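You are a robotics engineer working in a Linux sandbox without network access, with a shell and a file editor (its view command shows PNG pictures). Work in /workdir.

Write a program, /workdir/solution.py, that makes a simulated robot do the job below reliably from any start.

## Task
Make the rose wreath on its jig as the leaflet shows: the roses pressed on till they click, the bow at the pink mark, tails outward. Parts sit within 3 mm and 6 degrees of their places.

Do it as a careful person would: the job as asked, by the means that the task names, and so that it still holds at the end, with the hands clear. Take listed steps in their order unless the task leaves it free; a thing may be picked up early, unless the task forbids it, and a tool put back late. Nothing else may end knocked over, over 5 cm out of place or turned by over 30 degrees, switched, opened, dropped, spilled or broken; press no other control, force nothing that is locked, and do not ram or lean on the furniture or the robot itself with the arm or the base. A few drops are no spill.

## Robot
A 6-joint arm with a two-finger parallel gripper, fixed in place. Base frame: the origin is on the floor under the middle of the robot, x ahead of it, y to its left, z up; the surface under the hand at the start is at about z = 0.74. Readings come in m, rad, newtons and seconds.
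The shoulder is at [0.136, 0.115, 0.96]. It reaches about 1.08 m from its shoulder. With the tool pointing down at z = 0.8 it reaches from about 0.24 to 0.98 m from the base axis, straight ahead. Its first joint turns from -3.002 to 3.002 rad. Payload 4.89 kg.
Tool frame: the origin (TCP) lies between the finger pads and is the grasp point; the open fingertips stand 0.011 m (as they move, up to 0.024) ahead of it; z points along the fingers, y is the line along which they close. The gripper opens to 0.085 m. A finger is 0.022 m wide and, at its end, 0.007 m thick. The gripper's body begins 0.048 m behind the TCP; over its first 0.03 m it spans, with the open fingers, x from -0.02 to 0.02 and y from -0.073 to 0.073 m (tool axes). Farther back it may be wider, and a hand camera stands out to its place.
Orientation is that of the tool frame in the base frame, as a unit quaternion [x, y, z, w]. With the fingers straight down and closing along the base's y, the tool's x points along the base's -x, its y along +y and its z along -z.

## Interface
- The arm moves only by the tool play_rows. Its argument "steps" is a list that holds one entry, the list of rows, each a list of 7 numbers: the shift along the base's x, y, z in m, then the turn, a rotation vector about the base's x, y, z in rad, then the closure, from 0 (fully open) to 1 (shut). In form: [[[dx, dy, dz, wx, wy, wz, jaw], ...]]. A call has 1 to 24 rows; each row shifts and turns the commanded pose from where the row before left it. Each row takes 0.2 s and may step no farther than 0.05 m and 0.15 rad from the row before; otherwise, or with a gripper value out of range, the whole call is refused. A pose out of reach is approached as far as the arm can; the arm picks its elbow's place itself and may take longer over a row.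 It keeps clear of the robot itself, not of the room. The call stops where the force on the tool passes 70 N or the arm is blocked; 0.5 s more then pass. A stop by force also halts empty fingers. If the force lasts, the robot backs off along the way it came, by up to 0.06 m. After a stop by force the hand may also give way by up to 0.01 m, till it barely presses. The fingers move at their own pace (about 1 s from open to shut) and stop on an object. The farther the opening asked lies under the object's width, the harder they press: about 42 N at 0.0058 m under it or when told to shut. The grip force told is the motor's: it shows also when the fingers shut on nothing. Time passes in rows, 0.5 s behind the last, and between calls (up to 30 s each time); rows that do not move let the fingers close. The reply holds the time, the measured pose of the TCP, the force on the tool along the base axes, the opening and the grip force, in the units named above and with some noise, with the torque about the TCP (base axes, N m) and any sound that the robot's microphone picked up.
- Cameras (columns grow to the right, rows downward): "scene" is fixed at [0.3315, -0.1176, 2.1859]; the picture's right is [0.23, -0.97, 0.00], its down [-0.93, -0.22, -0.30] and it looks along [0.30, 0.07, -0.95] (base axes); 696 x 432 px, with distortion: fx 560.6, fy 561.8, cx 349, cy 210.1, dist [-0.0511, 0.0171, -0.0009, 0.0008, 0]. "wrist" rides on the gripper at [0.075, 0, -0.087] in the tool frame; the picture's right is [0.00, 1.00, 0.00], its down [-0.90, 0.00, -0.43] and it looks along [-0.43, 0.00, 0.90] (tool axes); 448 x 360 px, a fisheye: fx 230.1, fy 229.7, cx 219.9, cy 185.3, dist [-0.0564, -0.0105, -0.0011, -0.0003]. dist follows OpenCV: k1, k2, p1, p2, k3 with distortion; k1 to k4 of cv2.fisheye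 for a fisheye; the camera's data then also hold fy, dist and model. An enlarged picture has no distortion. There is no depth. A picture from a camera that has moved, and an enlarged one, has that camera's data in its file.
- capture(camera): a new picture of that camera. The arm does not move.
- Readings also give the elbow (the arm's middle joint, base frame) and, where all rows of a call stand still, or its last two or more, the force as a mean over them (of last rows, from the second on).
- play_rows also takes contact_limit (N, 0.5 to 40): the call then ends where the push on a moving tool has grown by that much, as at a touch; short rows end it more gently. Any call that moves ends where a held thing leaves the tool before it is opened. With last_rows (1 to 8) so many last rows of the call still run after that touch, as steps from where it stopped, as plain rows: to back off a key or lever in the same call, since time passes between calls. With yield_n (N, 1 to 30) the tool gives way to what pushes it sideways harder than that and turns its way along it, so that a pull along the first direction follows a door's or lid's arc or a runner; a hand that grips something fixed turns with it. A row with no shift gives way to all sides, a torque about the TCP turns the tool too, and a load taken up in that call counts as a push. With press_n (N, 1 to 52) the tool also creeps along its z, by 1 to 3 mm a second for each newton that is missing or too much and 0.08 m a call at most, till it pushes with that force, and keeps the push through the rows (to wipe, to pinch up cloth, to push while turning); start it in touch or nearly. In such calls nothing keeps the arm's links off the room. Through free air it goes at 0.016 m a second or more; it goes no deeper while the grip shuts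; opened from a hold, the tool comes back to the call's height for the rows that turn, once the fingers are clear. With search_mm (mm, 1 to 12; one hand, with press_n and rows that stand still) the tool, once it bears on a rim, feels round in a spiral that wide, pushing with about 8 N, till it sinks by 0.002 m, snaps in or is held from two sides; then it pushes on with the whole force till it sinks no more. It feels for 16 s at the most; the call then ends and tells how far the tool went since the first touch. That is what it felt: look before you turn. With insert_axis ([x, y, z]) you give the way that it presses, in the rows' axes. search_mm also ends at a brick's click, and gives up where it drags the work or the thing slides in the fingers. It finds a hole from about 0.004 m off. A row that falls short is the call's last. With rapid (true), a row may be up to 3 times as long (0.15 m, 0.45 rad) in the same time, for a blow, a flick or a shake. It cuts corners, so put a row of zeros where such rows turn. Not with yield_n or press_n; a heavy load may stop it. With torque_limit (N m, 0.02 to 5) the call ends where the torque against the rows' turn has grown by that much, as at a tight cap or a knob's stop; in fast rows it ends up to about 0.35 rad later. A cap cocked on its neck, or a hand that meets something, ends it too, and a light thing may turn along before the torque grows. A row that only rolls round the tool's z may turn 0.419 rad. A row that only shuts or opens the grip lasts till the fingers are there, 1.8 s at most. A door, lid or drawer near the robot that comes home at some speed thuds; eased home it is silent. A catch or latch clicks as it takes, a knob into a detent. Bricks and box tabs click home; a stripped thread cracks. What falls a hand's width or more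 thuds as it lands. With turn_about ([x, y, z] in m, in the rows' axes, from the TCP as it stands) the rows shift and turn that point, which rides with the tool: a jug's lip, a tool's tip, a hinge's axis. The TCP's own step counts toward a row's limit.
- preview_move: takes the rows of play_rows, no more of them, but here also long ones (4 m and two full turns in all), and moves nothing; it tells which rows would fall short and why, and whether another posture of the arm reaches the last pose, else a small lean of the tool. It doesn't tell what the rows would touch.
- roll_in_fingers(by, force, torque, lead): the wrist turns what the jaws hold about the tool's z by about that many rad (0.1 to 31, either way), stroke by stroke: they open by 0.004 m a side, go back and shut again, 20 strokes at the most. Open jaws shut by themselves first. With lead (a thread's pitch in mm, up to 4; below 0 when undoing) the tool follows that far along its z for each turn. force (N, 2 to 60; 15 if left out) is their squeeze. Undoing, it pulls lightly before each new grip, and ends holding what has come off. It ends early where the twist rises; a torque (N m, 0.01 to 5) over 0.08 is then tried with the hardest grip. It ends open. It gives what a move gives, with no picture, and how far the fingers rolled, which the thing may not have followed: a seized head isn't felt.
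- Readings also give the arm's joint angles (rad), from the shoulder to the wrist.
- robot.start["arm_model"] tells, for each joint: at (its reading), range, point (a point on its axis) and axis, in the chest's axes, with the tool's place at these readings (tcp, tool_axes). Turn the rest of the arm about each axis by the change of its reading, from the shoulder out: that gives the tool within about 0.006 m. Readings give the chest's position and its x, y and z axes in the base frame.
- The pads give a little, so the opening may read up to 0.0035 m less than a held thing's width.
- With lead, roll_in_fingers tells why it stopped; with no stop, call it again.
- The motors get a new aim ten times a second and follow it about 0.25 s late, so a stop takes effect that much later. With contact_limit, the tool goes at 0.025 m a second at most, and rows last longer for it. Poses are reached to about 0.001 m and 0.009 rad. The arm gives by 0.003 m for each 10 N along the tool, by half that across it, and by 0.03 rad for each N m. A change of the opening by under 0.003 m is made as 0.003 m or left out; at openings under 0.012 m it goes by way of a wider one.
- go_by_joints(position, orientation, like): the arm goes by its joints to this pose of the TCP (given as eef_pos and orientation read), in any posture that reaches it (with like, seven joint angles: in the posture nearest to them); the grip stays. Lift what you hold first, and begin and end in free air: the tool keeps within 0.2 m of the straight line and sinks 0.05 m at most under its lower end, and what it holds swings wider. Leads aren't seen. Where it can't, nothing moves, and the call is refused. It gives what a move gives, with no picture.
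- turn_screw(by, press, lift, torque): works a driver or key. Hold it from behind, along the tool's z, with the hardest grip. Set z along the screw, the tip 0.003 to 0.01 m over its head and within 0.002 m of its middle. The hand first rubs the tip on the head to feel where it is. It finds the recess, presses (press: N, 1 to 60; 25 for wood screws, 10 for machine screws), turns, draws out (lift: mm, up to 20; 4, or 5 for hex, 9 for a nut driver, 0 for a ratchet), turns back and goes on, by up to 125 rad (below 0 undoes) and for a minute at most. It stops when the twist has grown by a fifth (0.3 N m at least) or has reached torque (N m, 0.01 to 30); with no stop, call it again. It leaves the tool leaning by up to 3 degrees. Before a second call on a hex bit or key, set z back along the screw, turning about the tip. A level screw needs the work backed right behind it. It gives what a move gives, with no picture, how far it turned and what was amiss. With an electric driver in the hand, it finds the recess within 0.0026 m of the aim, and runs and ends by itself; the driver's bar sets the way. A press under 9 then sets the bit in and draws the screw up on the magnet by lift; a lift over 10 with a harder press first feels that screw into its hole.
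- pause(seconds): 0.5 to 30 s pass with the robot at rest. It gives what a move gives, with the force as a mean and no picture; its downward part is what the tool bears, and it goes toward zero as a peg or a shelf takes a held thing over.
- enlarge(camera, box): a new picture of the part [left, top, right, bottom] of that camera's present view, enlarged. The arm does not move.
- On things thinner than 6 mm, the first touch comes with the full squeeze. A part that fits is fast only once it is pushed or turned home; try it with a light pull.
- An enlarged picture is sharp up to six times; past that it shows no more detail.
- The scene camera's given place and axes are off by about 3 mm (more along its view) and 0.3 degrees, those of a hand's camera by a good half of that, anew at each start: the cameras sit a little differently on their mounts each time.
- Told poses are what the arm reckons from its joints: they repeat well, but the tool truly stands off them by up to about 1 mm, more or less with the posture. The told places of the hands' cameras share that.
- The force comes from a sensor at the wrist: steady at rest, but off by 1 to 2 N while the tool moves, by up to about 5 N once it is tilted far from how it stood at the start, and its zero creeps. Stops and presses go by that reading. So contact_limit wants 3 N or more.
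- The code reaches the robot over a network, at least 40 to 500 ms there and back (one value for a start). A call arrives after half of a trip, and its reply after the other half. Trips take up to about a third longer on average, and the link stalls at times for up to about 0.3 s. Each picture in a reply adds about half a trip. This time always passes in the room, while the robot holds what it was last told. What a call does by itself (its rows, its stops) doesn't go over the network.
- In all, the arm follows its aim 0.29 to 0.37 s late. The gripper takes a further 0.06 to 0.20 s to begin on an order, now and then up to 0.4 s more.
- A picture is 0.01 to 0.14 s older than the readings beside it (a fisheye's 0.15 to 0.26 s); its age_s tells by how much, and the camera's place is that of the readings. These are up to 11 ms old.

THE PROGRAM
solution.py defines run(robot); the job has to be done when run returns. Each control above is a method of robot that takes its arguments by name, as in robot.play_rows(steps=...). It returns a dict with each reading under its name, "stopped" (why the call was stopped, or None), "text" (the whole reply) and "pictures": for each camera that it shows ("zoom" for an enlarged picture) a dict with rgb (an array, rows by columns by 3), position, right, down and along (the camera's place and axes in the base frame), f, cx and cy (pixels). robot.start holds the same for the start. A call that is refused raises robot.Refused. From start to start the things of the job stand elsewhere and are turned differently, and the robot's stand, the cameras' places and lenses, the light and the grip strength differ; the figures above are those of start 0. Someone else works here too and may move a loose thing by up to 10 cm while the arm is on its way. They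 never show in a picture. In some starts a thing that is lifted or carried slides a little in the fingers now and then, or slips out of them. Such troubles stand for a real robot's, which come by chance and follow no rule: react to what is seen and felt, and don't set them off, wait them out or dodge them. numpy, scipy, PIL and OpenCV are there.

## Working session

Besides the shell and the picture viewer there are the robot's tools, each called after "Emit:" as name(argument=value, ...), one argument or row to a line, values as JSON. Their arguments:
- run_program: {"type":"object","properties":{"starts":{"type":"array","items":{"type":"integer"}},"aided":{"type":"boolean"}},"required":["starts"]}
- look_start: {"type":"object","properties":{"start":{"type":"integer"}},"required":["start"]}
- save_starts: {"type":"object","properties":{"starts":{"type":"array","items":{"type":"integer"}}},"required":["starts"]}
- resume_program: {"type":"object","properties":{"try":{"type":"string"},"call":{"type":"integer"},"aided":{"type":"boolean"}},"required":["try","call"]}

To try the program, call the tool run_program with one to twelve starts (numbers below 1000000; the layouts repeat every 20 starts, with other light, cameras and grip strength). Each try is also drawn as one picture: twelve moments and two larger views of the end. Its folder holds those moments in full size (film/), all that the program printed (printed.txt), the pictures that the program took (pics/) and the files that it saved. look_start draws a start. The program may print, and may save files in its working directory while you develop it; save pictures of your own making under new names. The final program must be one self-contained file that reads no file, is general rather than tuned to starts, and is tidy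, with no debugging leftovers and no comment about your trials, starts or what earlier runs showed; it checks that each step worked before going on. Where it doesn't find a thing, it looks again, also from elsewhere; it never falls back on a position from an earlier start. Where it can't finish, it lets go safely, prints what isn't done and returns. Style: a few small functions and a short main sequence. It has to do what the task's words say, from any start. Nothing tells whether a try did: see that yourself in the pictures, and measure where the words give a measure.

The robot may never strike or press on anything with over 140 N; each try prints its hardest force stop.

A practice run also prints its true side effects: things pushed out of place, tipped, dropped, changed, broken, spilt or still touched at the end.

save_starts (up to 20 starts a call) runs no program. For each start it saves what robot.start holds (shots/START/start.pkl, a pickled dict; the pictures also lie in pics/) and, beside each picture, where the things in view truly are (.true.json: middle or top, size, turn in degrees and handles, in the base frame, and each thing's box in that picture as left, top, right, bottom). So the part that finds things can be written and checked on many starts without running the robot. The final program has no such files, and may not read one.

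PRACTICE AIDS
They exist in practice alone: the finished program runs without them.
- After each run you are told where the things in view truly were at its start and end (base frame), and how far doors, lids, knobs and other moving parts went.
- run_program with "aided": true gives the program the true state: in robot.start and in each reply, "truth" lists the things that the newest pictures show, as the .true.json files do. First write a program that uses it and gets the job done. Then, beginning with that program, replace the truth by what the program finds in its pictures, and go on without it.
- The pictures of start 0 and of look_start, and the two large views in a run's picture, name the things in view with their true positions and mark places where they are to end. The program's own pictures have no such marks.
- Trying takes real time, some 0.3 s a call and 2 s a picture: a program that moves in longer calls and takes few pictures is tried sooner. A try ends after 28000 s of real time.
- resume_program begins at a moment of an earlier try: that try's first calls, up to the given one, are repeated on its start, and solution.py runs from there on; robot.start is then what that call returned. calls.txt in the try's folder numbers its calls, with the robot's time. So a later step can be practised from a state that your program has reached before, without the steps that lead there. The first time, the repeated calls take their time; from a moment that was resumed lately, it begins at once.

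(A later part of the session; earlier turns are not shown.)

```bash
cd /workdir && cat src/30_fit.py src/40_parts.py
```

```text
# ---------------------------------------------------------------- fitting a part's outline to pictures

@dataclass
class Lump:
    """A convex bit of a part, and up to three mixes of tones in one of which it exceeds what lies behind it."""
    points: np.ndarray
    contrasts: tuple
    whole: bool = False         # whether its outline shows also where it crosses other lumps


def lathe(*profile, centre=(0, 0, 0)):
    """Points on circles (radius, height) about an upright axis."""
    return np.vstack([polar(radius, np.arange(40) * np.pi / 20, height) for radius, height in profile]) + centre


def outline(picture, lumps, pose, spacing=0.0012):
    """Places on the outline that a part at this pose shows, their outward normals and their contrasts."""
    hulls = []
    for lump in lumps:
        points = apply(pose, lump.points)
        hulls.append(points[cv2.convexHull(np.float32(picture.project(points)), returnPoints=False)[:, 0]])
    walls = [unit(np.cross(np.roll(hull, -1, 0) - picture.eye, hull - picture.eye)) for hull in hulls]
    rows = []
    for lump, hull, wall in zip(lumps, hulls, walls):
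        loop = np.vstack([hull, hull[:1]])
        along = np.r_[0, np.cumsum(np.linalg.norm(np.cross(np.diff(loop, axis=0), unit(hull - picture.eye)), axis=1))]
        count = max(int(along[-1] / spacing), 20)
        stops = (np.arange(count) + 0.5) * along[-1] / count
        places = np.column_stack([np.interp(stops, along, axis) for axis in loop.T])
        normals = wall[np.searchsorted(along, stops) - 1]
        seen = picture.shows(places + 0.001 * normals)
        for other, other_wall in zip(lumps, walls):
            if other is not lump and not lump.whole:
                seen &= ((places + 0.001 * normals - picture.eye) @ other_wall.T).max(1) > 0
        rows.append(np.c_[places, normals, np.tile(np.resize(lump.contrasts, 9), (count, 1))][seen])
    return np.split(np.vstack(rows), (3, 6), axis=1)


def steps_across(picture, places, normals, contrasts, shifts, gap=0.0006):
    """How strongly the picture steps down along each normal, in that place's contrast, at each shift."""
    spots = places[:, None] + shifts
    inner, outer = (picture.sample(spots + side * normals[:, None], picture.tones) for side in (-gap, gap))
    return ((inner - outer) @ contrasts.reshape(-1, 3, 3).transpose(0, 2, 1)).max(-1)


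def agreement(pictures, lumps, pose):
    """How much of a part's outline lies on clear edges, from 0 to 1."""
    scores = []
    for picture in pictures:
        places, normals, contrasts = outline(picture, lumps, pose)
        if len(places):
            shifts = np.array([[-0.0005], [0], [0.0005]]) * normals[:, None]
            scores.extend(np.clip(steps_across(picture, places, normals, contrasts, shifts).max(1), 0, 1))
    return np.sum(scores) / max(len(scores), 30)


def search(pictures, lumps, poses, half, step=0.0015, plane=np.eye(4)):
    """Each pose, shifted in a plane by up to half to where it matches best; the best comes first."""
    shifts = grid(plane, half, step).reshape(-1, 3) - plane[:3, 3]
    results = []
    for pose in poses:
        score, count = np.zeros(len(shifts)), 0
        for picture in pictures:
            edge = outline(picture, lumps, pose, 0.003)
            if len(edge[0]):
                score += np.clip(steps_across(picture, *edge, shifts, 0.8 * step), -1, 1).sum(0)
                count += len(edge[0])
        results.append((score.max() / max(count, 30), shift(shifts[score.argmax()]) @ pose))
    return [pose for _, pose in sorted(results, key=lambda result: -result[0])]


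def refine(pictures, lumps, pose, slack, axes=np.eye(4), anchor=None, reaches=(0.003, 0.002, 0.0015, 0.001, 0.001)):
    """Moves a part till its outline lies on the pictures' edges.

    slack tells how freely it shifts and turns, in the given axes, away from the anchor or the first pose.
    """
    anchor, freedoms = pose if anchor is None else anchor, np.kron(np.eye(2), axes[:3, :3]) / slack
    stiffness = freedoms @ freedoms.T
    for reach in reaches:
        levers, gaps, weights = [], [], []
        offsets = np.linspace(-reach, reach, 21)
        for picture in pictures:
            places, normals, contrasts = outline(picture, lumps, pose)
            if len(places):
                steps = steps_across(picture, places, normals, contrasts, offsets[:, None] * normals[:, None])
                peaks = np.maximum(steps - 0.6 * steps.max(1, keepdims=True), 0) + 1e-9
                levers.append(np.c_[normals, np.cross(places - pose[:3, 3], normals)])
                gaps.append(peaks @ offsets / peaks.sum(1))
                weights.append(np.clip(steps.max(1), 0, 1) ** 2 / 0.0012 ** 2)
        if not levers:
            break
        levers, gaps, weights = map(np.concatenate, (levers, gaps, weights))
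        step = np.zeros(6)
        for _ in range(4):
            trust = weights / (1 + ((gaps - levers @ step) / (0.4 * reach)) ** 2)
            step = np.linalg.solve(levers.T * trust @ levers + stiffness,
                                   levers.T * trust @ gaps + stiffness @ difference(pose, anchor))
        pose = advance(pose, step)
    return pose


def best_fit(pictures, lumps, poses):
    """The one of the poses that agrees best with the pictures, and how well it does."""
    return max(((pose, agreement(pictures, lumps, pose)) for pose in poses), key=lambda option: option[1])


def novelty(picture, earlier):
    """How much each pixel differs, from 0 to 1, from an earlier picture taken at the same place."""
    pixels = np.dstack(np.indices(picture.tones.shape[:2])[::-1])
    tones = picture.tones - earlier.sample(picture.on_plane(pixels, 0.775 * Z), earlier.tones)
    change = cv2.GaussianBlur(np.abs(tones - np.median(tones, (0, 1))), (0, 0), 1.2) / np.float32([0.3, 0.1, 0.1])
    return np.clip(change.max(-1) - 0.5, 0, 1)


def tinted(picture, tint, bare):
    """How nearly each pixel has a tint, from 0 to 1; bare is the tone of the table."""
    middle, spread = np.float32(tint)
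    return np.exp(-(((picture.tones[..., 1:] - bare[1:] - middle) / spread) ** 4).sum(-1))


def coverage(pictures, masks, points):
    """For each cloud of points, how much more of the masks than of the rest it covers, seen by the cameras."""
    scores = 0
    for picture, mask in zip(pictures, masks):
        u, v = np.moveaxis(picture.project(points) * np.linalg.norm(points.mean(1) - picture.eye, axis=1)[:, None, None], -1, 0)
        u, v = u - u.mean(1, keepdims=True), v - v.mean(1, keepdims=True)
        area = np.sqrt((u * u).sum(1) * (v * v).sum(1) - (u * v).sum(1) ** 2) / picture.focal.prod()
        scores += area * (picture.sample(points, mask).mean(1) - 0.4)
    return scores / points.var(1).sum(1) / points.shape[1]


def fill_masks(pictures, masks, clouds, region, upright):
    """Poses that put each cloud of points on its masks (one for each picture), the best first.

    The first cloud is the main one, and its middle is sought among the region's points.
    upright is the range in which the cosine of the tilt is to lie.
    """
    random, middle = np.random.default_rng(0), clouds[0].mean(0)
    solid = np.min([picture.sample(region, cv2.GaussianBlur(mask, (0, 0), 2))
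                    for picture, mask in zip(pictures, masks[0])], 0).ravel() ** 3
    if solid.sum() < 10:
        return []
    places = random.choice(region.reshape(-1, 3), 4000, p=solid / solid.sum())
    attitudes = Rotation.from_quat(random.normal(size=(4000, 4)))
    for scale, count in zip(np.geomspace(1, 0.1, 30), np.geomspace(400, 10, 30).astype(int)):
        turns = attitudes.as_matrix().transpose(0, 2, 1)
        scores = -abs(turns[:, 2, 2] - np.clip(turns[:, 2, 2], *upright)).reshape(-1, 10)
        for cloud, layers, weight in zip(clouds, masks, (1, 0.3)):
            layers = [cv2.GaussianBlur(layer, (0, 0), 1 + 4 * scale) for layer in layers]
            scores += weight * coverage(pictures, layers, (cloud - middle) @ turns + places[:, None]).reshape(-1, 10)
        best = (10 * np.arange(len(scores)) + scores.argmax(1))[np.argsort(-scores.max(1))][:count].repeat(10)
        jolts = random.normal(size=(len(best), 6)) * scale * (np.arange(len(best)) % 10 > 0)[:, None]
        places, attitudes = places[best] + 0.008 * jolts[:, :3], Rotation.from_rotvec(0.3 * jolts[:, 3:]) * attitudes[best]
    return [nudge(step) @ shift(-middle) for step in np.c_[places, attitudes.as_rotvec()][::10]]


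# ---------------------------------------------------------------- the parts

RING_RADIUS, ARC_TOP, COLLAR_TOP = 0.088, 0.022, 0.012
ROUND = 24                      # in so many turns a round part is tried
TAN, DARK, CRIMSON, RED = (0.5, 3, 0), (-1, 0, 0), ((0, 2, -2), (-0.4, 0, 0)), (0, 1, -0.5)
DARK_GREEN = (0, -3, 0), (-0.8, 0, 0)
GREEN, BROWN = ((0, -4, 0), (0.5, 0, -1.2)), ((-0.8, 4, 2), (-0.5, 0, -1.2))
CREAM = (1, -7, 0), (-1, -5, 0), (0.5, 0, -1.2)

# Tints against the table's, as (red against green, green against blue): their middle and their spread.
BOXWOOD, LEAF = ((-0.47, 0.25), (0.22, 0.4)), ((-0.45, 0.1), (0.2, 0.17))
PETAL, FRUIT = ((0.55, -0.38), (0.55, 0.22)), ((1.8, -0.4), (0.95, 0.45))
STEM, RIBBON = ((0.18, 0.05), (0.11, 0.22)), ((-0.15, -0.03), (0.12, 0.16))


def millimetres(*rows):
    return np.array(rows) / 1000


def mirrored(points, axis):
    return points - 2 * np.outer(points @ axis, axis)


def arc_lumps(spread, outer, inner):
    """The three lined holes of an arc; its origin is under the middle one, x points outward."""
    lumps = []
    for angle, radii in ((-spread, (outer, inner)), (0, (0.006, 0.0032)), (spread, (outer, inner))):
        centre = polar(RING_RADIUS, angle, 0.0215) - RING_RADIUS * X
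        lumps += [Lump(lathe((radius, 0), centre=centre), tone, True) for radius, tone in zip(radii, (TAN, DARK))]
    return lumps


def collar_lumps():
    """Five leaves round a hub; x points along a leaf."""
    edge = millimetres((11.2, 6, 3.7), (15.3, 10.4, 4.9), (27.3, 12.8, 6.4), (37.9, 7.7, 6.3), (44.3, 0, 5.4))
    leaf = np.vstack([edge, mirrored(edge, Y)])
    return [Lump(apply(turn(Z, k * 2 * np.pi / 5), leaf), GREEN) for k in range(5)] + [
        Lump(lathe((0.0108, 0), (0.0108, COLLAR_TOP)), GREEN)]


def rose_lumps():
    """The bloom and the calyx that it stands on."""
    return [Lump(lathe(*millimetres((12, 9), (17, 16), (21.5, 23), (26, 31.2), (17.3, 41.3))), CRIMSON, True),
            Lump(lathe(*millimetres((11.5, 0), (12, 8))), DARK_GREEN)]


def stem_lumps():
    """A pick's stem and shoulder; its origin is where the two meet."""
    return [Lump(lathe(*millimetres((1.7, -19), (3, -17), (3, 0))), BROWN),
            Lump(lathe(*millimetres((7.4, 0), (7.4, 10))), BROWN)]


def berry_lumps():
    head = lathe(*millimetres((14.1, 15.5), (15.7, 21), (15.1, 29), (10.9, 35), (4, 39.9)))
    return stem_lumps() + [Lump(head, RED)]


def bow_lumps():
    """The knot, and on each side a loop and the two points of a tail; x points along the tails."""
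    knot = millimetres((10.9, 4.7, 14.8), (7.9, 7.7, 14.8), (7.9, 4.7, 11.8), (10.9, 4.7, 26.5), (7.9, 7.7, 26.5),
                       (7.9, 4.7, 29.5))
    loop = millimetres((6.9, 7, 21.3), (14, 25.7, 13.6), (14, 25.7, 28.1), (16.1, 32.6, 14.5), (16.1, 32.6, 27.2),
                       (16.1, 34.6, 20.7), (0, 37.8, 20.7))
    knot, loop = (np.vstack([half, mirrored(half, X)]) for half in (knot, loop))
    outer = millimetres((10, 8.4, 18.2), (10, 3.9, 18.2), (48.1, 19.8, 11.8), (57.2, 32.9, 10.3))
    inner = millimetres((10, -0.7, 18.2), (10, 3.9, 18.2), (48.1, 19.8, 11.8), (56.9, 14.2, 10.3))
    sides = [points for side in (loop, outer, inner) for points in (side, mirrored(side, Y))]
    return stem_lumps() + [Lump(points, CREAM) for points in (np.vstack([knot, mirrored(knot, Y)]), *sides)]


@dataclass
class Hold:
    """A way to pinch a part: at a frame of the part whose y is the line of closing and whose z is up."""
    frame: np.ndarray
    width: float
    depth: float                # how far the fingertips should go past the frame
    leans: range                # the hand's leans about the line of closing that hold, in degrees
    fitting: tuple = (0,)       # those with which the part can be put in its place, the best first
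    floor: float = None         # the height in the part's frame above which the fingertips must stay

    @property
    def opening(self):
        return min(self.width + 0.018, FULL_OPENING)


@dataclass
class Kind:
    """A kind of part. Its origin is the point that sits on its seat, with z up."""
    name: str
    lumps: list
    colour: str                 # its layer on the table's map
    tints: list                 # pairs of a tint and the slice of its shapes that has it, the main one first
    patch: list                 # convex shapes that cover its colour on the table's map
    rests: list                 # how it lies on the table about that patch's origin, the handiest first
    holds: list
    plunge: float               # how far it goes down from meeting its seat's rim to sitting
    alike: int                  # in how many turns about z it looks the same
    size: float                 # the radius of a picture that shows it
    perches: list = field(default_factory=list)     # other ways in which it may be found
    sure: float = 0.55          # the agreement of its outline that tells it from other things
    shapes: list = None         # convex shapes that make up its body, where its lumps don't

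    def __post_init__(self):
        self.shapes = self.shapes or [lump.points for lump in self.lumps]
        thinned = [points[::(1 if len(points) < 40 else 7)] for points in self.shapes]
        self.body = np.vstack(thinned)
        self.clouds = [np.vstack([0.85 * points + 0.15 * points.mean(0) for points in thinned[which]])
                       for _, which in self.tints]

    def turns(self, pose):
        """All poses in which the part looks as at this one."""
        return [pose @ turn(Z, 2 * np.pi * k / self.alike) for k in range(self.alike)]

    def sits(self, pose, seat):
        """Whether a part at this pose sits in a seat."""
        spin = 0 if self.alike == ROUND else wrap(heading(pose[:3, 0]) - heading(seat[:3, 0]), 2 * np.pi / self.alike)
        return np.linalg.norm((pose - seat)[:3, 3]) < 0.0028 and np.hypot(np.arccos(min(pose[2, 2], 1)), spin) < 0.09


def ring_piece(length, height=ARC_TOP):
    """Convex shapes that make up the ring to both sides of an arc's origin."""
    ends = np.linspace(-length, length, 7)
    return [np.array([polar(RING_RADIUS + side, angle, z) - RING_RADIUS * X
                      for side in (-0.02, 0.02) for angle in span for z in (0, height)]) for span in zip(ends, ends[1:])]


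def holds(height, yaws, *how, **more):
    return [Hold(shift(0, 0, height) @ turn(Z, np.radians(yaw)), *how, **more) for yaw in yaws]


def lying(height, degrees, point):
    """A part tilted about its y, with a point of it at a height over the patch's origin."""
    return shift(0, 0, height) @ turn(Y, np.radians(degrees)) @ shift(-np.array(point))


UPRIGHT = np.eye(4)
DOWELS = [lathe((0.004, 0.045), centre=polar(RING_RADIUS, angle) - RING_RADIUS * X) for angle in (-np.pi / 4, np.pi / 4)]
ARC_HOLDS = holds(0.018, (-90, 90), 0.0391, 0.013, range(-45, 46, 15))
DOWELLED_ARC = Kind("dowelled arc", arc_lumps(np.pi / 8, 0.0063, 0.0034), "green", [(BOXWOOD, slice(6))], ring_piece(0.59), [UPRIGHT],
                    ARC_HOLDS, 0.015, 1, 0.1, sure=0.78, shapes=ring_piece(0.59) + ring_piece(0.98, 0.011) + DOWELS)
PLAIN_ARC = Kind("plain arc", arc_lumps(np.pi / 4, 0.0072, 0.0045), "green", [(BOXWOOD, slice(6))], ring_piece(0.98), [UPRIGHT],
                 ARC_HOLDS, 0.034, 1, 0.11, shapes=ring_piece(0.98))
COLLAR = Kind("leaf collar", collar_lumps(), "green", [(LEAF, slice(6))], [lathe((0.034, 0))], [UPRIGHT],
              holds(0.012, (0, 18, 36, 54), 0.0206, 0.009, range(-48, 49, 12), floor=0.003), 0.023, 5, 0.065)
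ROSE = Kind("rose", rose_lumps(), "red", [(PETAL, slice(1)), (BOXWOOD, slice(1, 2))], [lathe((0.025, 0))], [UPRIGHT, lying(0.0214, 65, (0, 0, 0.026))],
            holds(0.026, (0,), 0.0492, 0.011, range(-135, 136, 15)), 0.011, ROUND, 0.055,
            [lying(0.0231, 131, (0, 0, 0.026)), lying(0.016, 180, (0, 0, 0.026))])
BERRY = Kind("berry pick", berry_lumps(), "red", [(FRUIT, slice(2, 3)), (STEM, slice(2))], [lathe((0.015, 0))], [lying(0.0157, 90, (0, 0, 0.026))],
             holds(0.024, (0,), 0.032, 0.011, range(-150, 151, 15), (45, 60, 30))
             + holds(-0.001, (0,), 0.0148, 0.008, (-120, -105, -90, 90, 105, 120), ()), 0.019, ROUND, 0.06,
             [lying(height, tilt, (0, 0, 0.026)) for height, tilt in ((0.017, 70), (0.022, 95), (0.018, 130))])
BOW = Kind("bow", bow_lumps(), "cream", [(RIBBON, slice(2, 9)), (STEM, slice(2))], [lathe((0.028, 0))], [lying(0.0176, 28, (0, 0, 0)) @ shift(-0.018, 0, -0.0096)],
           holds(0.026, (-90, 90), 0.022, 0.007, range(-45, 46, 15))
           + holds(0.021, (0, 180), 0.072, 0.009, range(-150, 151, 15), ()), 0.019, 1, 0.075, [shift(-0.01, 0, 0.028)])
```

```bash
cd /workdir && cat src/50_table.py src/70_main.py
```

```text
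# ---------------------------------------------------------------- what lies on the table

def find_leaflet(picture):
    """The pose of the middle of the leaflet's lower edge."""
    card = [Lump(np.array([rise * LEAFLET_RISE + side * LEAFLET_HALF * Y for rise in (0, 0.6) for side in (-1, 1)]),
                 (0.5, -3, -1))]
    guesses = [shift(LEAFLET_FOOT) @ turn(Z, yaw) for yaw in np.linspace(-0.08, 0.08, 9)]
    pose = search([picture], card, guesses, (0.03, 0.08), 0.003)[0]
    return refine([picture], card, pose, (0.01, 0.01, 1e-4, 1e-4, 1e-4, 0.1), reaches=(0.004, 0.003, 0.002))


class Table:
    """A map of the table's top: for each colour, the cells where a thing of that colour was last seen."""

    STEP = 0.002
    SEEN_AT = {"green": 0.013, "red": 0.024, "brown": 0.024, "cream": 0.03}
    TOPS = {"green": 0.024, "red": 0.043, "brown": 0.029, "cream": 0.058}

    def __init__(self, leaflets):
        self.leaflets = leaflets
        self.cells = grid(shift(np.mean(TABLE_X), 0, TABLE), (np.ptp(TABLE_X) / 2, TABLE_Y[1]), self.STEP)
        self.layers = {colour: np.zeros(self.cells.shape[:2], np.uint8) for colour in self.TOPS}
        self.built, self.heights, self.jig_pictures = [], np.zeros(self.cells.shape[:2]), []
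        self.tone = np.zeros(3, np.float32)

    def sees(self, picture, points):
        """Which points a picture shows with the bare table behind them."""
        under = points + (points - picture.eye) * (points[..., 2:] - TABLE) / (picture.eye[2] - points[..., 2:])
        seen = picture.shows(points, 0.005) & (np.hypot(under[..., 0], under[..., 1]) > JIG_RADIUS + 0.008)
        seen &= (under[..., 0] > TABLE_X[0]) & (under[..., 0] < TABLE_X[1]) & (abs(under[..., 1]) < TABLE_Y[1] + 0.01)
        seen &= np.hypot(points[..., 0], points[..., 1]) > JIG_RADIUS + 0.004
        for share in (0, 0.05, 0.1, 0.2, 0.4):
            seen[seen] = leaflet_gap(under[seen] + share * (picture.eye - under[seen]), self.leaflets) > 0.003
        for kind, seat in self.built:
            cover = cv2.convexHull(np.int32(picture.project(apply(seat, kind.body))))
            free = cv2.fillConvexPoly(np.ones(picture.rgb.shape[:2], np.uint8), cover, 0)
            seen &= picture.sample(points, cv2.erode(free, np.ones((7, 7)))) > 0
        return seen

    def update(self, picture):
        for colour, height in self.SEEN_AT.items():
            points = self.cells + height * Z
            seen = self.sees(picture, points)
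            if seen.sum() < 500:
                continue
            tones = picture.sample(points, cv2.GaussianBlur(picture.tones, (0, 0), 0.8))
            self.tone = np.median(tones[seen], 0)
            _, red, yellow = np.moveaxis(tones - self.tone, -1, 0)
            if colour == "cream":
                level = np.uint8(np.clip(128 + 400 * red * (seen & (abs(red) < 0.2)), 0, 255))
                found = (red - (cv2.medianBlur(level, 51) - 128.0) / 400 < -0.045) & (red > -0.25) & (abs(points[..., 1]) < 0.51)
            else:
                found = {"green": red < -0.28, "red": red - yellow > 0.4, "brown": (red > 0.09) & (yellow > 0.13)}[colour]
            speck = 3 if colour in ("green", "red") else 5
            found = cv2.morphologyEx(np.uint8(found & seen), cv2.MORPH_OPEN, np.ones((speck, speck)))
            self.layers[colour][seen] = found[seen]

    def painted(self, shapes, margin, cells=None):
        """Which cells lie under any of the convex shapes, or within margin of one."""
        cells = self.cells if cells is None else cells
        mask = np.zeros(cells.shape[:2], np.uint8)
        for points in shapes:
            corners = np.int32(np.round((points - cells[0, 0])[:, 1::-1] / self.STEP))
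            cv2.fillConvexPoly(mask, cv2.convexHull(corners), 1)
        return cv2.dilate(mask, ring_kernel(0, margin, self.STEP)) > 0

    def patches(self, kind):
        """Poses on the table where the map shows a patch like this kind's, the likeliest first."""
        cells = grid(np.eye(4), 0.11, self.STEP)
        yaws = np.arange(60 if len(kind.patch) > 1 else 1) * np.pi / 30
        scores = []
        for yaw in yaws:
            inner, outer = (self.painted(apply(turn(Z, yaw), kind.patch), margin, cells) for margin in (0, 0.016))
            mould = cv2.GaussianBlur(np.float32((inner - 0.5 * (outer & ~inner)) / inner.sum()), (0, 0), 2)
            scores.append(cv2.filter2D(self.layers[kind.colour], cv2.CV_32F, mould, borderType=cv2.BORDER_CONSTANT))
        best, patches = np.max(scores, 0), []
        while best.max() > 0.25 and len(patches) < 6:
            i, j = np.unravel_index(best.argmax(), best.shape)
            patches.append(shift(self.cells[i, j]) @ turn(Z, yaws[np.argmax([score[i, j] for score in scores])]))
            best[self.painted(apply(patches[-1], kind.patch), 0.012)] = 0
        return patches

    def remove(self, kind, pose):
        for colour in (kind.colour, "cream"):
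            self.layers[colour][self.under(kind, pose, 0.009)] = 0

    def under(self, kind, pose, margin=0.0):
        return self.painted([apply(pose, points) for points in kind.shapes], margin)

    def build(self, kind, seat):
        """Notes a part as fitted."""
        self.built.append((kind, seat))
        for points in kind.shapes:
            points = apply(seat, points)
            self.heights = np.maximum(self.heights, self.painted([points], 0) * points[:, 2].max())

    def posts(self, near):
        """All that stands round a point, as upright cylinders (x, y, top, radius)."""
        tops = np.max([self.heights] + [self.layers[colour] * (TABLE + top) for colour, top in self.TOPS.items()], 0)
        posts = np.dstack([self.cells[..., :2], tops, np.full_like(tops, 0.003)])[::3, ::3].reshape(-1, 4)
        posts = posts[(posts[:, 2] > 0) & (np.linalg.norm(posts[:, :2] - near[:2], axis=1) < 0.22)]
        return np.vstack([posts, [0, 0, JIG_TOP, JIG_RADIUS]])


def survey(arm, table, sight=-Z):
    """Looks the whole table over."""
    stations = [(0.14, 0.34), (-0.24, 0.34), (-0.22, 0), (-0.24, -0.34), (0.14, -0.34)]
    for x, y in stations if arm.tool[1, 3] > 0 else stations[::-1]:
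        table.update(arm.view(np.array([x, y, TABLE]), 0.28, sight))


def look_round(arm, point, radius):
    """Pictures of a point from above and from two sides."""
    away = heading(point - arm.base[:3, 3])
    sights = [-Z] + [polar(np.sin(0.55), away + aside, -np.cos(0.55)) for aside in (-1, 1)]
    return [arm.view(point, radius, want=sight) for sight in sights]


def match(pictures, kind, patch):
    """The pose in which a part near a patch best fits the pictures, and how well it does."""
    guesses = []
    for rest in kind.rests + kind.perches:
        if len(kind.patch) > 1:
            yaws = np.linspace(-0.24, 0.24, 17)
        else:
            period = 2 * np.pi / (kind.alike if rest[2, 2] > 0.999 else 1)
            yaws = np.arange(0, period, 0.105)
        guesses += [patch @ turn(Z, yaw) @ rest for yaw in yaws]
    guesses = search(pictures[:1], kind.lumps, guesses, 0.3 * kind.size, 0.002)[:16]
    guesses = search(pictures, kind.lumps, guesses, 0.003)[:4]
    slack = (0.01, 0.01, 0.003, 0.05, 0.05, 0.1)
    return best_fit(pictures, kind.lumps, [refine(pictures, kind.lumps, pose, slack) for pose in guesses])


def match_tumbled(pictures, table, kind, centre, half, where=(1, 1, 1)):
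    """The best pose, in any attitude and at any height, of a part that lies round a point, and how well it fits.

    where may hold a mask for each picture, of the pixels that can belong to the part.
    """
    region = np.vstack([grid(shift(*centre[:2], z), half, 0.005) for z in np.arange(TABLE + 0.005, 0.85, 0.005)])
    masks = [[tinted(picture, tint, table.tone) * mask for picture, mask in zip(pictures, where)] for tint, _ in kind.tints]
    slack, reaches = (0.01, 0.01, 0.01, 0.3, 0.3, 0.3), (0.005, 0.004, 0.003, 0.002, 0.0015, 0.001)
    poses = [refine(pictures, kind.lumps, pose, slack, reaches=reaches)
             for upright in ((0.8, 1), (0, 0.8), (-0.8, 0), (-1, -0.8))
             for pose in fill_masks(pictures, masks, kind.clouds, region, upright)]
    fits = [(pose, agreement(pictures, kind.lumps, pose)) for pose in poses if apply(pose, kind.body)[:, 2].min() > TABLE - 0.006]
    return max(fits, key=lambda fit: fit[1] + 0.02 * fit[0][2, 2], default=(None, 0))


def look_at_jig(arm):
    return look_round(arm, 0.78 * Z, 0.17)


def find_on_jig(arm, table, kind):
    """The pose of a part that has come to lie on the jig since the last one was fitted, or None."""
    pictures = look_at_jig(arm)
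    pose, fit = match_tumbled(pictures, table, kind, 0 * Z, 0.15, list(map(novelty, pictures, table.jig_pictures)))
    if fit < 0.35:
        return None
    pictures = look_round(arm, apply(pose, kind.body.mean(0)), kind.size)
    pose = refine(pictures, kind.lumps, pose, (0.005, 0.005, 0.005, 0.2, 0.2, 0.2))
    return pose if agreement(pictures, kind.lumps, pose) > 0.45 else None


def locate(arm, table, kind, last_seen=None):
    """Finds a loose part of this kind, first where one was last seen, and tells its pose."""
    if last_seen is not None and np.hypot(*last_seen[:2]) < 0.25:
        pose = find_on_jig(arm, table, kind)
        if pose is not None:
            return pose
    for sight in (unit(X - 3 * Z), unit(Y - 3 * Z), None):
        places = [patch[:3, 3] for patch in table.patches(kind)]
        for place in places if last_seen is None else [last_seen] + places:
            table.update(arm.view(np.r_[place[:2], TABLE], 0.17))
            nearby = [patch for patch in table.patches(kind) if np.linalg.norm(patch[:2, 3] - place[:2]) < 0.13]
            for patch in sorted(nearby[:3], key=lambda patch: np.linalg.norm(patch[:2, 3] - place[:2]))[:2]:
                pictures = look_round(arm, apply(patch, 0.02 * Z), kind.size)
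                pose, fit = match(pictures, kind, patch)
                if fit < 0.7:
                    tumbled = match_tumbled(pictures, table, kind, patch[:3, 3], 0.03)
                    pose, fit = tumbled if tumbled[1] > fit + 0.1 else (pose, fit)
                if fit > kind.sure:
                    table.remove(kind, pose)
                    return pose
        if sight is not None:
            survey(arm, table, sight)
    raise Trouble(f"no {kind.name} is in sight")


# ---------------------------------------------------------------- the job

def on_ring(degrees, height):
    return turn(Z, np.radians(degrees)) @ shift(RING_RADIUS, 0, JIG_TOP + height)


def leaflet_steps():
    """The leaflet's steps in their order: a kind of part and the seats that it fills."""
    dowels = (45, -45, 135, -135)
    return [(DOWELLED_ARC, [on_ring(angle, 0) for angle in (90, -90)]),
            (PLAIN_ARC, [on_ring(angle, 0) for angle in (0, 180)]),
            (COLLAR, [on_ring(angle, ARC_TOP) @ turn(Z, np.radians(-90 - angle)) for angle in dowels]),
            (ROSE, [on_ring(angle, ARC_TOP + COLLAR_TOP) for angle in dowels]),
            (BERRY, [on_ring(angle, ARC_TOP) for angle in (90, -90)]),
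            (BOW, [on_ring(180, ARC_TOP)])]


def free_hand(arm, table, seats):
    """Lays down what the hand still holds and goes into free air. Tells where the part may be now."""
    with suppress(Trouble):
        if arm.load and arm.grip(0) > 0.01:
            rise(arm)
            return set_down(arm, table, seats)[:3, 3]
        arm.load = None
    with suppress(Trouble):
        if arm.load:
            arm.line(shift(0, 0, TABLE - arm.lowest(arm.tool)) @ arm.tool, pace=0.003, contact_limit=4)
    place = arm.tool[:3, 3]
    let_go(arm)
    return place


def uncover(arm, table, kind, part):
    """Moves aside a berry pick that lies on a part, and tells whether there was one."""
    covered = table.under(kind, part) & (table.layers["red"] > 0)
    if kind is BERRY or covered.sum() < 40:
        return False
    place = table.cells[covered].mean(0)
    berry, fit = match_tumbled(look_round(arm, place + 0.025 * Z, BERRY.size), table, BERRY, place, 0.04)
    if fit > BERRY.sure:
        place_part(arm, table, BERRY, [], apply(berry, 0.025 * Z))
    return fit > BERRY.sure


def move_part(arm, table, kind, part, seats, failed):
    """Takes a part to a seat or, where it can't go straight there, to a free spot. Tells its new pose."""
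    cost, tool, load = plan_grasp(arm, table, kind, part, seats, failed)
    if cost == np.inf:
        raise Trouble(f"the {kind.name} is out of reach")
    failed.append(tool)
    pick_up(arm, tool, load)
    failed.pop()
    return set_down(arm, table, seats) if load.seat is None else insert(arm, table)


def seat_taken(arm, kind, part, seats):
    """The number of the seat that a part at this pose fills, or None. A rose must also have clicked."""
    if kind is not ROSE or "snap" in arm.heard:
        return next((number for number, seat in enumerate(seats) if kind.sits(part, seat)), None)


def place_part(arm, table, kind, seats, last_seen=None):
    """Fills one of the seats and takes it off their list; with no seats, moves a part aside."""
    failed, arm.heard = [], ""
    for attempt in range(12):
        try:
            part = locate(arm, table, kind, last_seen)
            if seat_taken(arm, kind, part, seats) is None and not uncover(arm, table, kind, part):
                part = move_part(arm, table, kind, part, seats, failed)
            last_seen, number = part[:3, 3], seat_taken(arm, kind, part, seats)
            if not seats:
                return table.update(arm.view(last_seen, 0.17))
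            if number is not None and check_seated(arm, table, kind, seats[number]):
                return seats.pop(number)
        except (Trouble, arm.robot.Refused) as trouble:
            print(f"Trying again: {trouble}.")
            last_seen = free_hand(arm, table, seats)
    raise Trouble(f"the {kind.name} can't be put in its place")


def run(robot):
    arm, steps = Arm(robot), leaflet_steps()
    try:
        find_jig(arm)
        calibrate(arm)
        arm.leaflets = [find_leaflet(arm.view(np.array([0.22, 0, 0.8]), 0.33, unit(5 * X - 8 * Z)))]
        table = Table(arm.leaflets)
        table.jig_pictures = look_at_jig(arm)
        survey(arm, table)
        for kind, seats in steps:
            while seats:
                place_part(arm, table, kind, seats)
        print("The wreath is made.")
    except (Trouble, robot.Refused) as trouble:
        print(f"Stopped: {trouble}. Not fitted: {', '.join(kind.name for kind, seats in steps for _ in seats)}.")
```

```bash
cd /workdir && cat src/60_handle.py; cat dev/dbg.py dev/drop.py dev/mk.sh dev/lg.sh
```

```text
# ---------------------------------------------------------------- choosing how to take a part

@dataclass
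class Load:
    """A part in the fingers: its pose in the tool's frame, and the seat that it can be fitted in when held so."""
    kind: Kind
    hold: Hold
    pose: np.ndarray
    lean: int
    seat: np.ndarray = None


def pinch(kind, part, hold, lean, roll=0.0):
    """The tool's pose for a hold on a part, with the pads shifted so as to clear what lies under the hold."""
    tool = part @ hold.frame @ hand_pose([0, 0, 0], 0, np.radians(lean)) @ turn(X, roll)
    if hold.floor is None:
        over_ground = shift(0, 0, -0.002 - max(TABLE, apply(part, kind.body)[:, 2].min())) @ tool
    else:
        over_ground = shift(0, 0, -hold.floor) @ inverse(part) @ tool
    across, closing, along = np.abs(over_ground[2, :3]) + 1e-6
    room = max(over_ground[2, 3] - closing * (hold.opening / 2 + 0.007), 0.004)
    overlap = min(0.0012 * along ** 2 / across + room * across, 0.011)
    depth = min((room - overlap * across) / along, hold.depth)
    return tool @ shift(np.sign(over_ground[2, 0]) * (0.011 - overlap), 0, depth - fingertip(hold.width))


def points_down(tool):
    return tool[2, 2] < -0.45 and abs(tool[2, 1]) < 0.55


def alike(tool, other):
    return np.linalg.norm((tool - other)[:3, 3]) < 0.012 and np.linalg.norm((tool - other)[:3, :3]) < 0.4


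def raised(tool, height):
    """The tool moved upward in the plane of its pads."""
    return shift(height * unit(Z - tool[:3, 1] * tool[2, 1])) @ tool


def hover(arm, tool, opening=None):
    """A pose in free air over a pose of the tool, nearer the robot if need be; None if there is none."""
    inward = unit((arm.base - tool)[:3, 3] * (X + Y))
    for distance in (0, 0.03, 0.06, 0.1):
        pose = shift(distance * inward + max(arm.headroom + 0.008 - arm.lowest(tool), 0.035) * Z) @ tool
        if arm.gap(pose, opening) > 0.002:
            return pose
    return None


def strain(arm, tool, opening, posts):
    """How badly a pose suits the robot: leant, stretched or cramped. It is infinite where it can't be taken."""
    q = solve(arm.base, tool) if points_down(tool) else None
    if q is None:
        return np.inf
    room = min(arm.gap(pose, opening) for pose in (tool, raised(tool, 0.035)))
    if room < 0.002 or hover(arm, tool, opening) is None:
        return np.inf
    crowding = max(0.006 - things_gap(arm.balls(tool, opening), posts), 0)
    return (0.3 * np.arccos(min(-tool[2, 2], 1)) + abs(tool[2, 1]) + 0.05 * abs(q[5]) + 2 * max(0.5 - q[2], 0)
            + 40 * max(0.015 - room, 0) + 70 * crowding)


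def seating(arm, table, load, seat):
    """The cost of the handiest pose of the tool that holds a load in its seat, and that pose.

    An upright hand's camera should look out at the bare table; a leant one's hangs low and stays off the wreath.
    """
    posts = table.posts(seat[:3, 3])
    side = unit(seat[:3, 3] * (X + Y)) * (1 if any(load.hold.fitting) else -1)
    tools = [pose @ inverse(load.pose) for pose in load.kind.turns(seat)]
    costs = [strain(arm, tool, load.hold.opening, posts) + 0.2 * (1 - unit(tool[:2, 0]) @ side[:2]) for tool in tools]
    return min(costs), tools[np.argmin(costs)]


def lay_downs(load):
    """The handiest rest that a load can be laid in, by its rank, and the tool's poses for it about the origin."""
    for rank, rest in enumerate(load.kind.rests):
        tools = [pose @ inverse(load.pose) for pose in load.kind.turns(rest)]
        if any(map(points_down, tools)):
            return rank, min(filter(points_down, tools), key=lambda tool: abs(tool[2, 1]) + tool[2, 2])
    return np.inf, None


def grasps(arm, table, kind, part, failed, roll):
    """For each hold and lean, the handiest way to take a part: its cost, the tool's pose and the load."""
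    posts, poses = table.posts(part[:3, 3]), kind.turns(part)
    for hold in kind.holds:
        for lean in hold.leans:
            tools = [pinch(kind, pose, hold, lean, roll) for pose in poses]
            costs = [strain(arm, tool, hold.opening, posts) + sum(alike(tool, other) for other in failed) for tool in tools]
            cost, tool, pose = min(zip(costs, tools, poses), key=lambda option: option[0])
            if cost < np.inf:
                yield cost + 2 * abs(roll), tool, Load(kind, hold, inverse(tool) @ pose, lean)


def plan_grasp(arm, table, kind, part, seats, failed=()):
    """The best way to take a part, unlike the tool's failed poses: its cost, the tool's pose and the load.

    The load names its seat if it can go straight there; else it has to be laid down and taken anew.
    """
    options = [(np.inf, None, None)]
    seats = sorted(seats, key=lambda seat: np.linalg.norm((seat - part)[:3, 3]))
    for roll in (0, -0.3, 0.3):
        for cost, tool, load in grasps(arm, table, kind, part, failed, roll):
            options.append((cost + 1.2 + lay_downs(load)[0], tool, load))
            if seats and load.lean in load.hold.fitting and not roll:
                cost += seating(arm, table, load, seats[0])[0] + 0.1 * load.hold.fitting.index(load.lean)
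                options.append((cost, tool, replace(load, seat=seats[0])))
        if not roll and min(option[0] for option in options) < 2:
            break
    return min(options, key=lambda option: option[0])


def free_spots(arm, table):
    """Places on the table in front of the jig, the roomiest and nearest first."""
    spots = grid(shift(-0.26, 0, TABLE), (0.09, 0.36), 0.03).reshape(-1, 3)
    rooms = [things_gap(np.array([[*spot, 0]]), table.posts(spot)) for spot in spots]
    return spots[np.argsort(0.05 * np.linalg.norm(spots - arm.tool[:3, 3], axis=1) - np.minimum(rooms, 0.13))]


# ---------------------------------------------------------------- handling a part

def see_load(arm):
    """Measures anew how the held part sits in the fingers; it may have slid between the pads, likeliest downward."""
    load, tool, lumps = arm.load, arm.tool, arm.load.kind.lumps
    if arm.reading["opening"] < load.hold.width - 0.008:
        raise Trouble(f"the {load.kind.name} has slipped out")
    part, pivot = tool @ load.pose, tool @ shift(0, 0, 0.015)
    pictures = [arm.look(apply(part, 0.015 * Z), 0.85 * load.kind.size)]
    kept = refine(pictures, lumps, part, (0.002, 0.001, 0.001, 0.02, 0.02, 0.04), tool)
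    guesses = [pivot @ turn(Y, angle) @ inverse(pivot) @ part for angle in np.linspace(-0.4, 0.4, 17)]
    guesses = search(pictures, lumps, guesses, 0.012, plane=tool @ turn(X, np.pi / 2))[:4] + [kept]
    plumb, slack = tool @ turn(Y, np.arctan2(tool[2, 0], tool[2, 2])), (0.001, 0.001, 0.005, 0.04, 0.1, 0.05)
    slid, fit = best_fit(pictures, lumps, [refine(pictures, lumps, pose, slack, plumb, part) for pose in guesses])
    if fit < 0.4:
        raise Trouble(f"the {load.kind.name} isn't held as planned")
    firm = np.linalg.norm((kept - part)[:3, 3]) < 0.002 and agreement(pictures, lumps, kept) > fit - 0.06
    load.pose = inverse(tool) @ (kept if firm else slid)


def rise(arm):
    """Goes straight up, and on into free air."""
    arm.aim = arm.tool
    above = hover(arm, arm.aim)
    if above is not None and above[2, 3] > arm.aim[2, 3] + 0.035:
        arm.line(raised(arm.aim, 0.035), pace=0.007)
    if above is not None and above[2, 3] > arm.aim[2, 3]:
        arm.line(above, pace=0.02, rest=2)


def pick_up(arm, tool, load):
    """Takes a part, after a last look that it still lies there."""
    kind, part = load.kind, tool @ load.pose
    arm.opening = load.hold.opening
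    arm.travel(hover(arm, tool, arm.opening), rest=0)
    arm.line(raised(tool, 0.035), pace=0.02, rest=2)
    pictures = [arm.look(apply(part, 0.015 * Z), kind.size)]
    part = refine(pictures, kind.lumps, part, (0.002, 0.002, 0.0003, 0.01, 0.01, 0.03))
    if agreement(pictures, kind.lumps, part) < 0.4:
        raise Trouble(f"the {kind.name} has moved")
    tool = part @ inverse(load.pose)
    arm.settle(raised(tool, 0.033))
    arm.line(tool, pace=0.003, contact_limit=6)
    if arm.tool[2, 3] > tool[2, 3] + 0.005:
        raise Trouble(f"the fingers can't get round the {kind.name}")
    if abs(arm.grip(0) - load.hold.width) > 0.006:
        raise Trouble(f"the fingers have missed the {kind.name}")
    grip = apply(inverse(arm.tool) @ part, load.hold.frame[:3, 3]) * (X + Z)
    arm.load = replace(load, pose=shift(grip) @ turn(Y, np.pi + np.radians(load.lean)) @ inverse(load.hold.frame))
    rise(arm)
    see_load(arm)


def let_go(arm):
    arm.aim = arm.tool
    arm.load = None
    arm.grip(min(arm.reading["opening"] + 0.016, FULL_OPENING))
    rise(arm)
    arm.grip(FULL_OPENING)


def set_down(arm, table, seats):
    """Lays the held part on a free spot, turned so that it is easy to take again. Tells its pose."""
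    load, spot = arm.load, free_spots(arm, table)[0]
    posts, relative = table.posts(spot), lay_downs(load)[1]
    relative = shift(0, 0, 0.03) @ turn(Y, np.pi) if relative is None else relative
    tools = [shift(spot) @ turn(Z, k * np.pi / 4) @ relative for k in range(8)]
    tools = [shift(0, 0, max(TABLE - arm.lowest(tool), 0)) @ tool for tool in tools]
    costs = [strain(arm, tool, load.hold.opening, posts) for tool in tools]
    arm.load = None
    costs = [cost + min(plan_grasp(arm, table, load.kind, tool @ load.pose, seats)[0], 9) for cost, tool in zip(costs, tools)]
    arm.load, tool = load, tools[np.argmin(costs)]
    arm.travel(hover(arm, tool), rest=0)
    arm.line(shift(0, 0, 0.03) @ tool, pace=0.02)
    arm.line(shift(0, 0, -0.015) @ tool, pace=0.003, contact_limit=4)
    let_go(arm)
    return tool @ load.pose


def lower_into(arm, goal):
    """Lowers the held part into its seat, feeling for it if it meets the rim. Tells whether it went in."""
    load = arm.load
    above = shift(0, 0, load.kind.plunge + 0.004) @ goal
    arm.line(above, pace=0.01, rest=2)
    arm.settle(above, load.pose[:3, 3])
    arm.line(shift(0, 0, -0.003) @ goal, pace=0.0012, contact_limit=6)
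    if arm.tool[2, 3] > goal[2, 3] + 0.0035:
        arm.follow([], rest=4, press_n=12, search_mm=4, insert_axis=[0, 0, -1])
    miss = (arm.tool - goal)[:3, 3]
    return miss[2] < 0.45 * load.kind.plunge and np.hypot(*miss[:2]) < 0.005


def click_home(arm):
    """Presses the held rose down, harder each time, till it clicks."""
    for force in (25, 38, 50):
        if "snap" not in arm.heard:
            arm.follow([], rest=8, press_n=force, insert_axis=[0, 0, -1])
    if "snap" not in arm.heard:
        raise Trouble("the rose doesn't click")


def carry_beside(arm, goal):
    """Carries the held part round the front of the jig, till it hangs beside its seat as it is to sit."""
    start, end = heading(arm.tool[:3, 3]), heading(goal[:3, 3])
    end = np.copysign(max(abs(end), np.pi / 2), start if abs(np.sin(end)) < 0.3 else end)
    height = hover(arm, goal)[2, 3]
    if abs(end % (2 * np.pi) - start % (2 * np.pi)) > 2:
        arm.travel(hand_pose(polar(0.25, np.pi, 0.03 + height), heading(-arm.base[:3, 3])), rest=0)
    for radius in (0.2, 0.15, RING_RADIUS):
        beside = shift(polar(radius, end, height) - goal[:3, 3]) @ goal
        if arm.gap(beside) > 0.01:
            return arm.travel(beside)
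    raise Trouble("there is no room beside the jig")


def insert(arm, table):
    """Carries the held part over its seat, puts it in and lets go. Tells its pose."""
    load = arm.load
    for attempt in range(3):
        cost, goal = seating(arm, table, load, load.seat)
        if cost == np.inf:
            break
        part = goal @ load.pose
        carry_beside(arm, goal)
        see_load(arm)
        goal = part @ inverse(load.pose)
        arm.travel(hover(arm, goal), rest=0)
        if lower_into(arm, goal):
            if load.kind is ROSE:
                click_home(arm)
            let_go(arm)
            return part
        rise(arm)
    raise Trouble(f"the {load.kind.name} doesn't go into its place")


def check_seated(arm, table, kind, seat):
    """Looks, if need be more closely, whether a part sits in a seat, and if so notes it as fitted."""
    def shown(pictures):
        pose = refine(pictures, kind.lumps, seat, (0.002, 0.002, 0.002, 0.02, 0.02, 0.05))
        return agreement(pictures, kind.lumps, pose) > 0.45 and kind.sits(pose, seat)

    overview = look_at_jig(arm)
    if not (shown(overview) or shown(look_round(arm, apply(seat, 0.015 * Z), kind.size))):
        return False
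    table.build(kind, seat)
    table.jig_pictures, arm.headroom = overview, max(arm.headroom, table.heights.max() + 0.01)
    return True


# ======== development logging (not part of the final program)
import pickle, traceback, time as _time
np.set_printoptions(suppress=True, linewidth=220, precision=1)
_K = np.array([1000] * 3 + [57.3] * 3)
REC, _LOG, _S = {}, open('log.txt', 'w'), {'n': 0, 'arm': None, 'pic': None}
def log(*a):
    arm = _S['arm']
    print('%4d t%4.0f' % (_S['n'], arm.reading['t'] if arm else 0), *a, file=_LOG, flush=True)
def keep(k, pic, **kw):
    ok, buf = cv2.imencode('.png', pic.data['rgb'])
    REC.setdefault(k, []).append(dict(data=dict(pic.data, rgb=buf), pose=pic.pose, tool=pic.tool, opening=pic.opening, n=_S['n'], **kw))
def _ps(P): return '(%.1f %.1f %.1f) yaw %.0f tilt %.0f' % (*(P[:3, 3] * 1000), np.degrees(heading(P[:3, 0])), np.degrees(np.arccos(np.clip(P[2, 2], -1, 1))))
class _Robot:
    def __init__(s, r): s._r, s.start, s.Refused = r, r.start, r.Refused
    def __getattr__(s, name):
        def call(**kw):
            out = getattr(s._r, name)(**kw); _S['n'] += 1
            if 'truth' in out: _S['truth'] = out['truth']
            if name == 'play_rows':
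                opts = {k: v for k, v in kw.items() if k != 'steps'}
                extra = [l for l in out['text'].splitlines() if l.split(':')[0] not in ('t', 'eef_pos', 'orientation', 'wrist_force', 'mean force', 'moment', 'opening', 'finger_force', 'joint angles', 'elbow', 'chest position', 'chest axes', "joints allow a turn about the tool's z of", 'truth') and l.strip()]
                if opts or extra or out['stopped']:
                    log('   rows', opts, 'z %.1f F' % (out['eef_pos'][2] * 1000), np.array(out['wrist_force']), 'o %.1f' % (out['opening'] * 1000), ' | '.join(extra)[:260])
            return out
        return call
def _wrap(name):
    def deco(f):
        g = globals()[name]
        globals()[name] = lambda *a, **k: f(g, *a, **k)
    return deco
_look = Arm.look
def _look2(self, point, radius):
    _S['pic'] = p = _look(self, point, radius); _S['arm'] = self
    p.id = len(REC.get('all', []))
    keep('all', p, point=point, radius=radius, truth=_S.get('truth'))
    return p
Arm.look = _look2
@_wrap('match')
def _(g, pictures, kind, patch):
    P, fit = g(pictures, kind, patch); log('match', kind.name, _ps(P), 'fit %.2f' % fit)
    REC.setdefault('fits', []).append(dict(what='match', kind=kind.name, n=_S['n'], P=P, fit=fit, patch=patch, pics=list(range(len(REC['all']) - len(pictures), len(REC['all'])))))
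    return P, fit
def _true(kind, near):
    T = [t for t in _S.get('truth') or [] if t['name'].split()[0] == kind.name.split()[0] and 'block' not in t['name']]
    T = [dict(t, c=apply(_S['arm'].to_jig, t['centre'])) for t in T]
    return min(T, key=lambda t: np.linalg.norm(t['c'] - near)) if T else None
@_wrap('match_tumbled')
def _(g, pictures, table, kind, centre, half, *earlier):
    P, fit = g(pictures, table, kind, centre, half, *earlier); t = _true(kind, centre)
    log('tumbled', 'JIG' if earlier else '', kind.name, P is not None and _ps(P), 'fit %.2f' % fit, t and ('true', t['c'] * 1000, 'tilt', t['tilt']))
    REC.setdefault('fits', []).append(dict(what='jig' if earlier else 'tumbled', kind=kind.name, n=_S['n'], P=P, fit=fit, centre=centre, half=half, true=t, pics=[p.id for p in pictures], tone=table.tone, earlier=[p.id for p in table.jig_pictures] if earlier else None))
    return P, fit
@_wrap('survey')
def _(g, arm, table, *a):
    g(arm, table, *a); log('survey'); REC.setdefault('maps', []).append({k: np.packbits(v) for k, v in table.layers.items()})
    REC.update(to_jig=arm.to_jig, mount=arm.mount, leaflets=arm.leaflets, base=arm.base)
@_wrap('pick_up')
def _(g, arm, tool, load):
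    log('pick', load.kind.name, 'direct' if load.seat is not None else 'STAGE', 'w%.0f l%d' % (load.hold.width * 1000, load.lean), 'lean %.0f' % np.degrees(np.arccos(min(-tool[2, 2], 1))), 'q', np.degrees(solve(arm.base, tool)).round())
    return g(arm, tool, load)
@_wrap('plan_grasp')
def _(g, *a):
    out = g(*a)
    if _S['arm'].reading['opening'] > 0.08: log('plan cost %.2f' % out[0])
    return out
@_wrap('see_load')
def _(g, arm):
    before, count = arm.load.pose.copy(), len(REC['all'])
    try: g(arm)
    finally:
        if len(REC['all']) > count:
            L = arm.load; fit = agreement([_S['pic']], L.kind.lumps, arm.tool @ L.pose)
            log('  load o %.1f fit %.2f -> %.2f' % (arm.reading['opening'] * 1000, agreement([_S['pic']], L.kind.lumps, arm.tool @ before), fit), difference(before, L.pose) * _K)
            for t in _S.get('truth') or []:
                c = apply(inverse(arm.tool) @ arm.to_jig, t['centre'])
                if np.linalg.norm(c) < 0.06: log('     true in hand', c * 1000, 'yaw', t['yaw'], 'tilt', t['tilt'], 'tool yaw %.0f' % np.degrees(heading((inverse(arm.to_jig) @ arm.tool)[:3, 1])))
            REC.setdefault('fits', []).append(dict(what='load', kind=L.kind.name, n=_S['n'], P=arm.tool @ L.pose, before=arm.tool @ before, fit=fit, pics=[count]))
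@_wrap('lower_into')
def _(g, arm, goal):
    ok = g(arm, goal); log('  lowered', ok, difference(goal, arm.tool) * _K); return ok
@_wrap('check_seated')
def _(g, arm, table, kind, seat):
    first = len(REC['all']); ok = g(arm, table, kind, seat)
    for k in range(first, len(REC['all']), 3):
        ids = list(range(k, k + 3))
        pics = [Picture(dict(d['data'], rgb=cv2.imdecode(d['data']['rgb'], 1)), d['pose'], d['tool'], d['opening']) for d in (REC['all'][i] for i in ids)]
        P = refine(pics, kind.lumps, seat, (0.002, 0.002, 0.002, 0.02, 0.02, 0.05)); fit = agreement(pics, kind.lumps, P)
        log('SEATED' if ok else 'NOT SEATED', kind.name, 'fit %.2f' % fit, difference(seat, P) * _K)
        REC.setdefault('fits', []).append(dict(what='seat', kind=kind.name, n=_S['n'], P=P, fit=fit, pics=ids))
    return ok
_print = print
def print(*a, **k):
    if 'file' not in k: log('PRINT', *a)
    _print(*a, **k)
_run = run
def run(robot):
    t0 = _time.process_time()
    try: _run(_Robot(robot))
    except Exception: log(traceback.format_exc()); _print(traceback.format_exc()[-400:])
    finally:
        log('cpu %.0f' % (_time.process_time() - t0)); pickle.dump(REC, open('REC.pkl', 'wb'))


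# ======== development harness: lets parts fall on purpose, to practise finding them again
@_wrap('insert')
def _(g, arm, table):
    key = len(table.built); kind = arm.load.kind
    seed = int(abs(arm.robot.start['joint angles'][0]) * 1000) + key + SEED; rng = np.random.default_rng(seed)
    done = _S.setdefault('dropped', {}); done[key] = done.get(key, 0) + 1
    if done[key] > 1 or kind.name not in DROP_KINDS: return g(arm, table)
    goal = seating(arm, table, arm.load, arm.load.seat)[1]
    carry_beside(arm, goal); above = hover(arm, goal)
    if rng.random() < ON_JIG: end = shift(*rng.normal(size=2) * 0.025, 0) @ above
    else: end = shift(*(polar(0.25, rng.uniform(1.6, 4.7)) - above[:3, 3])[:2], 0) @ above
    d = polar(1, rng.uniform(0, 6.3)) * rng.uniform(0.01, 0.04)
    if min(arm.gap(shift(k * d) @ end) for k in range(-3, 2)) < 0.01: d = d * 0
    if arm.gap(end) < 0.01: end = above
    arm.travel(shift(-3 * d) @ end); arm.load = None
    rot = arm.to_jig[:3, :3].T; rows = [[*map(float, rot @ d), 0, 0, 0, 1.0 if k < 1 else 0.0] for k in range(4)]
    arm.reading = arm.robot.play_rows(steps=[rows]); arm.aim = arm.tool; arm.opening = FULL_OPENING
    log('DROPPED', kind.name, end[:3, 3] * 1000)
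    raise Trouble('dropped on purpose')
@_wrap('place_part')
def _(g, arm, table, kind, seats, *a):
    try: return g(arm, table, kind, seats, *a)
    except Trouble as t:
        log('GAVE UP', t); _S['gave'] = _S.get('gave', 0) + 1
        if _S['gave'] > 1 or not seats: raise
        table.jig_pictures = look_at_jig(arm); seats.pop(); table.built.append(table.built[-1])
_print = lambda *a, _p=_print, **k: None if 'file' not in k and 'on purpose' in str(a) else _p(*a, **k)
DROP_KINDS = ['dowelled arc', 'plain arc', 'leaf collar', 'rose', 'berry pick', 'bow']; ON_JIG = 0.6; SEED = 0
#!/bin/sh
cd /workdir
if [ "$1" = final ]; then cat src/[1-9]*.py > solution.py; else cat src/[1-9]*.py dev/dbg.py "$@" > solution.py; fi
python -m py_compile solution.py && wc -l solution.py
#!/bin/sh
# lg.sh run [from-pattern]
sed -e 's/stopped in row [0-9]*: the force on the tool changed.*/TOUCH/' -e "s/rows {'contact_limit': \([0-9]*\)}/cl\1/" -e "s/, 'insert_axis': \[0, 0, -1\]//" /workdir/runs/$1/log.txt | awk -v p="${2:-.}" '$0~p{f=1} f' | cut -c1-${W:-150}
```

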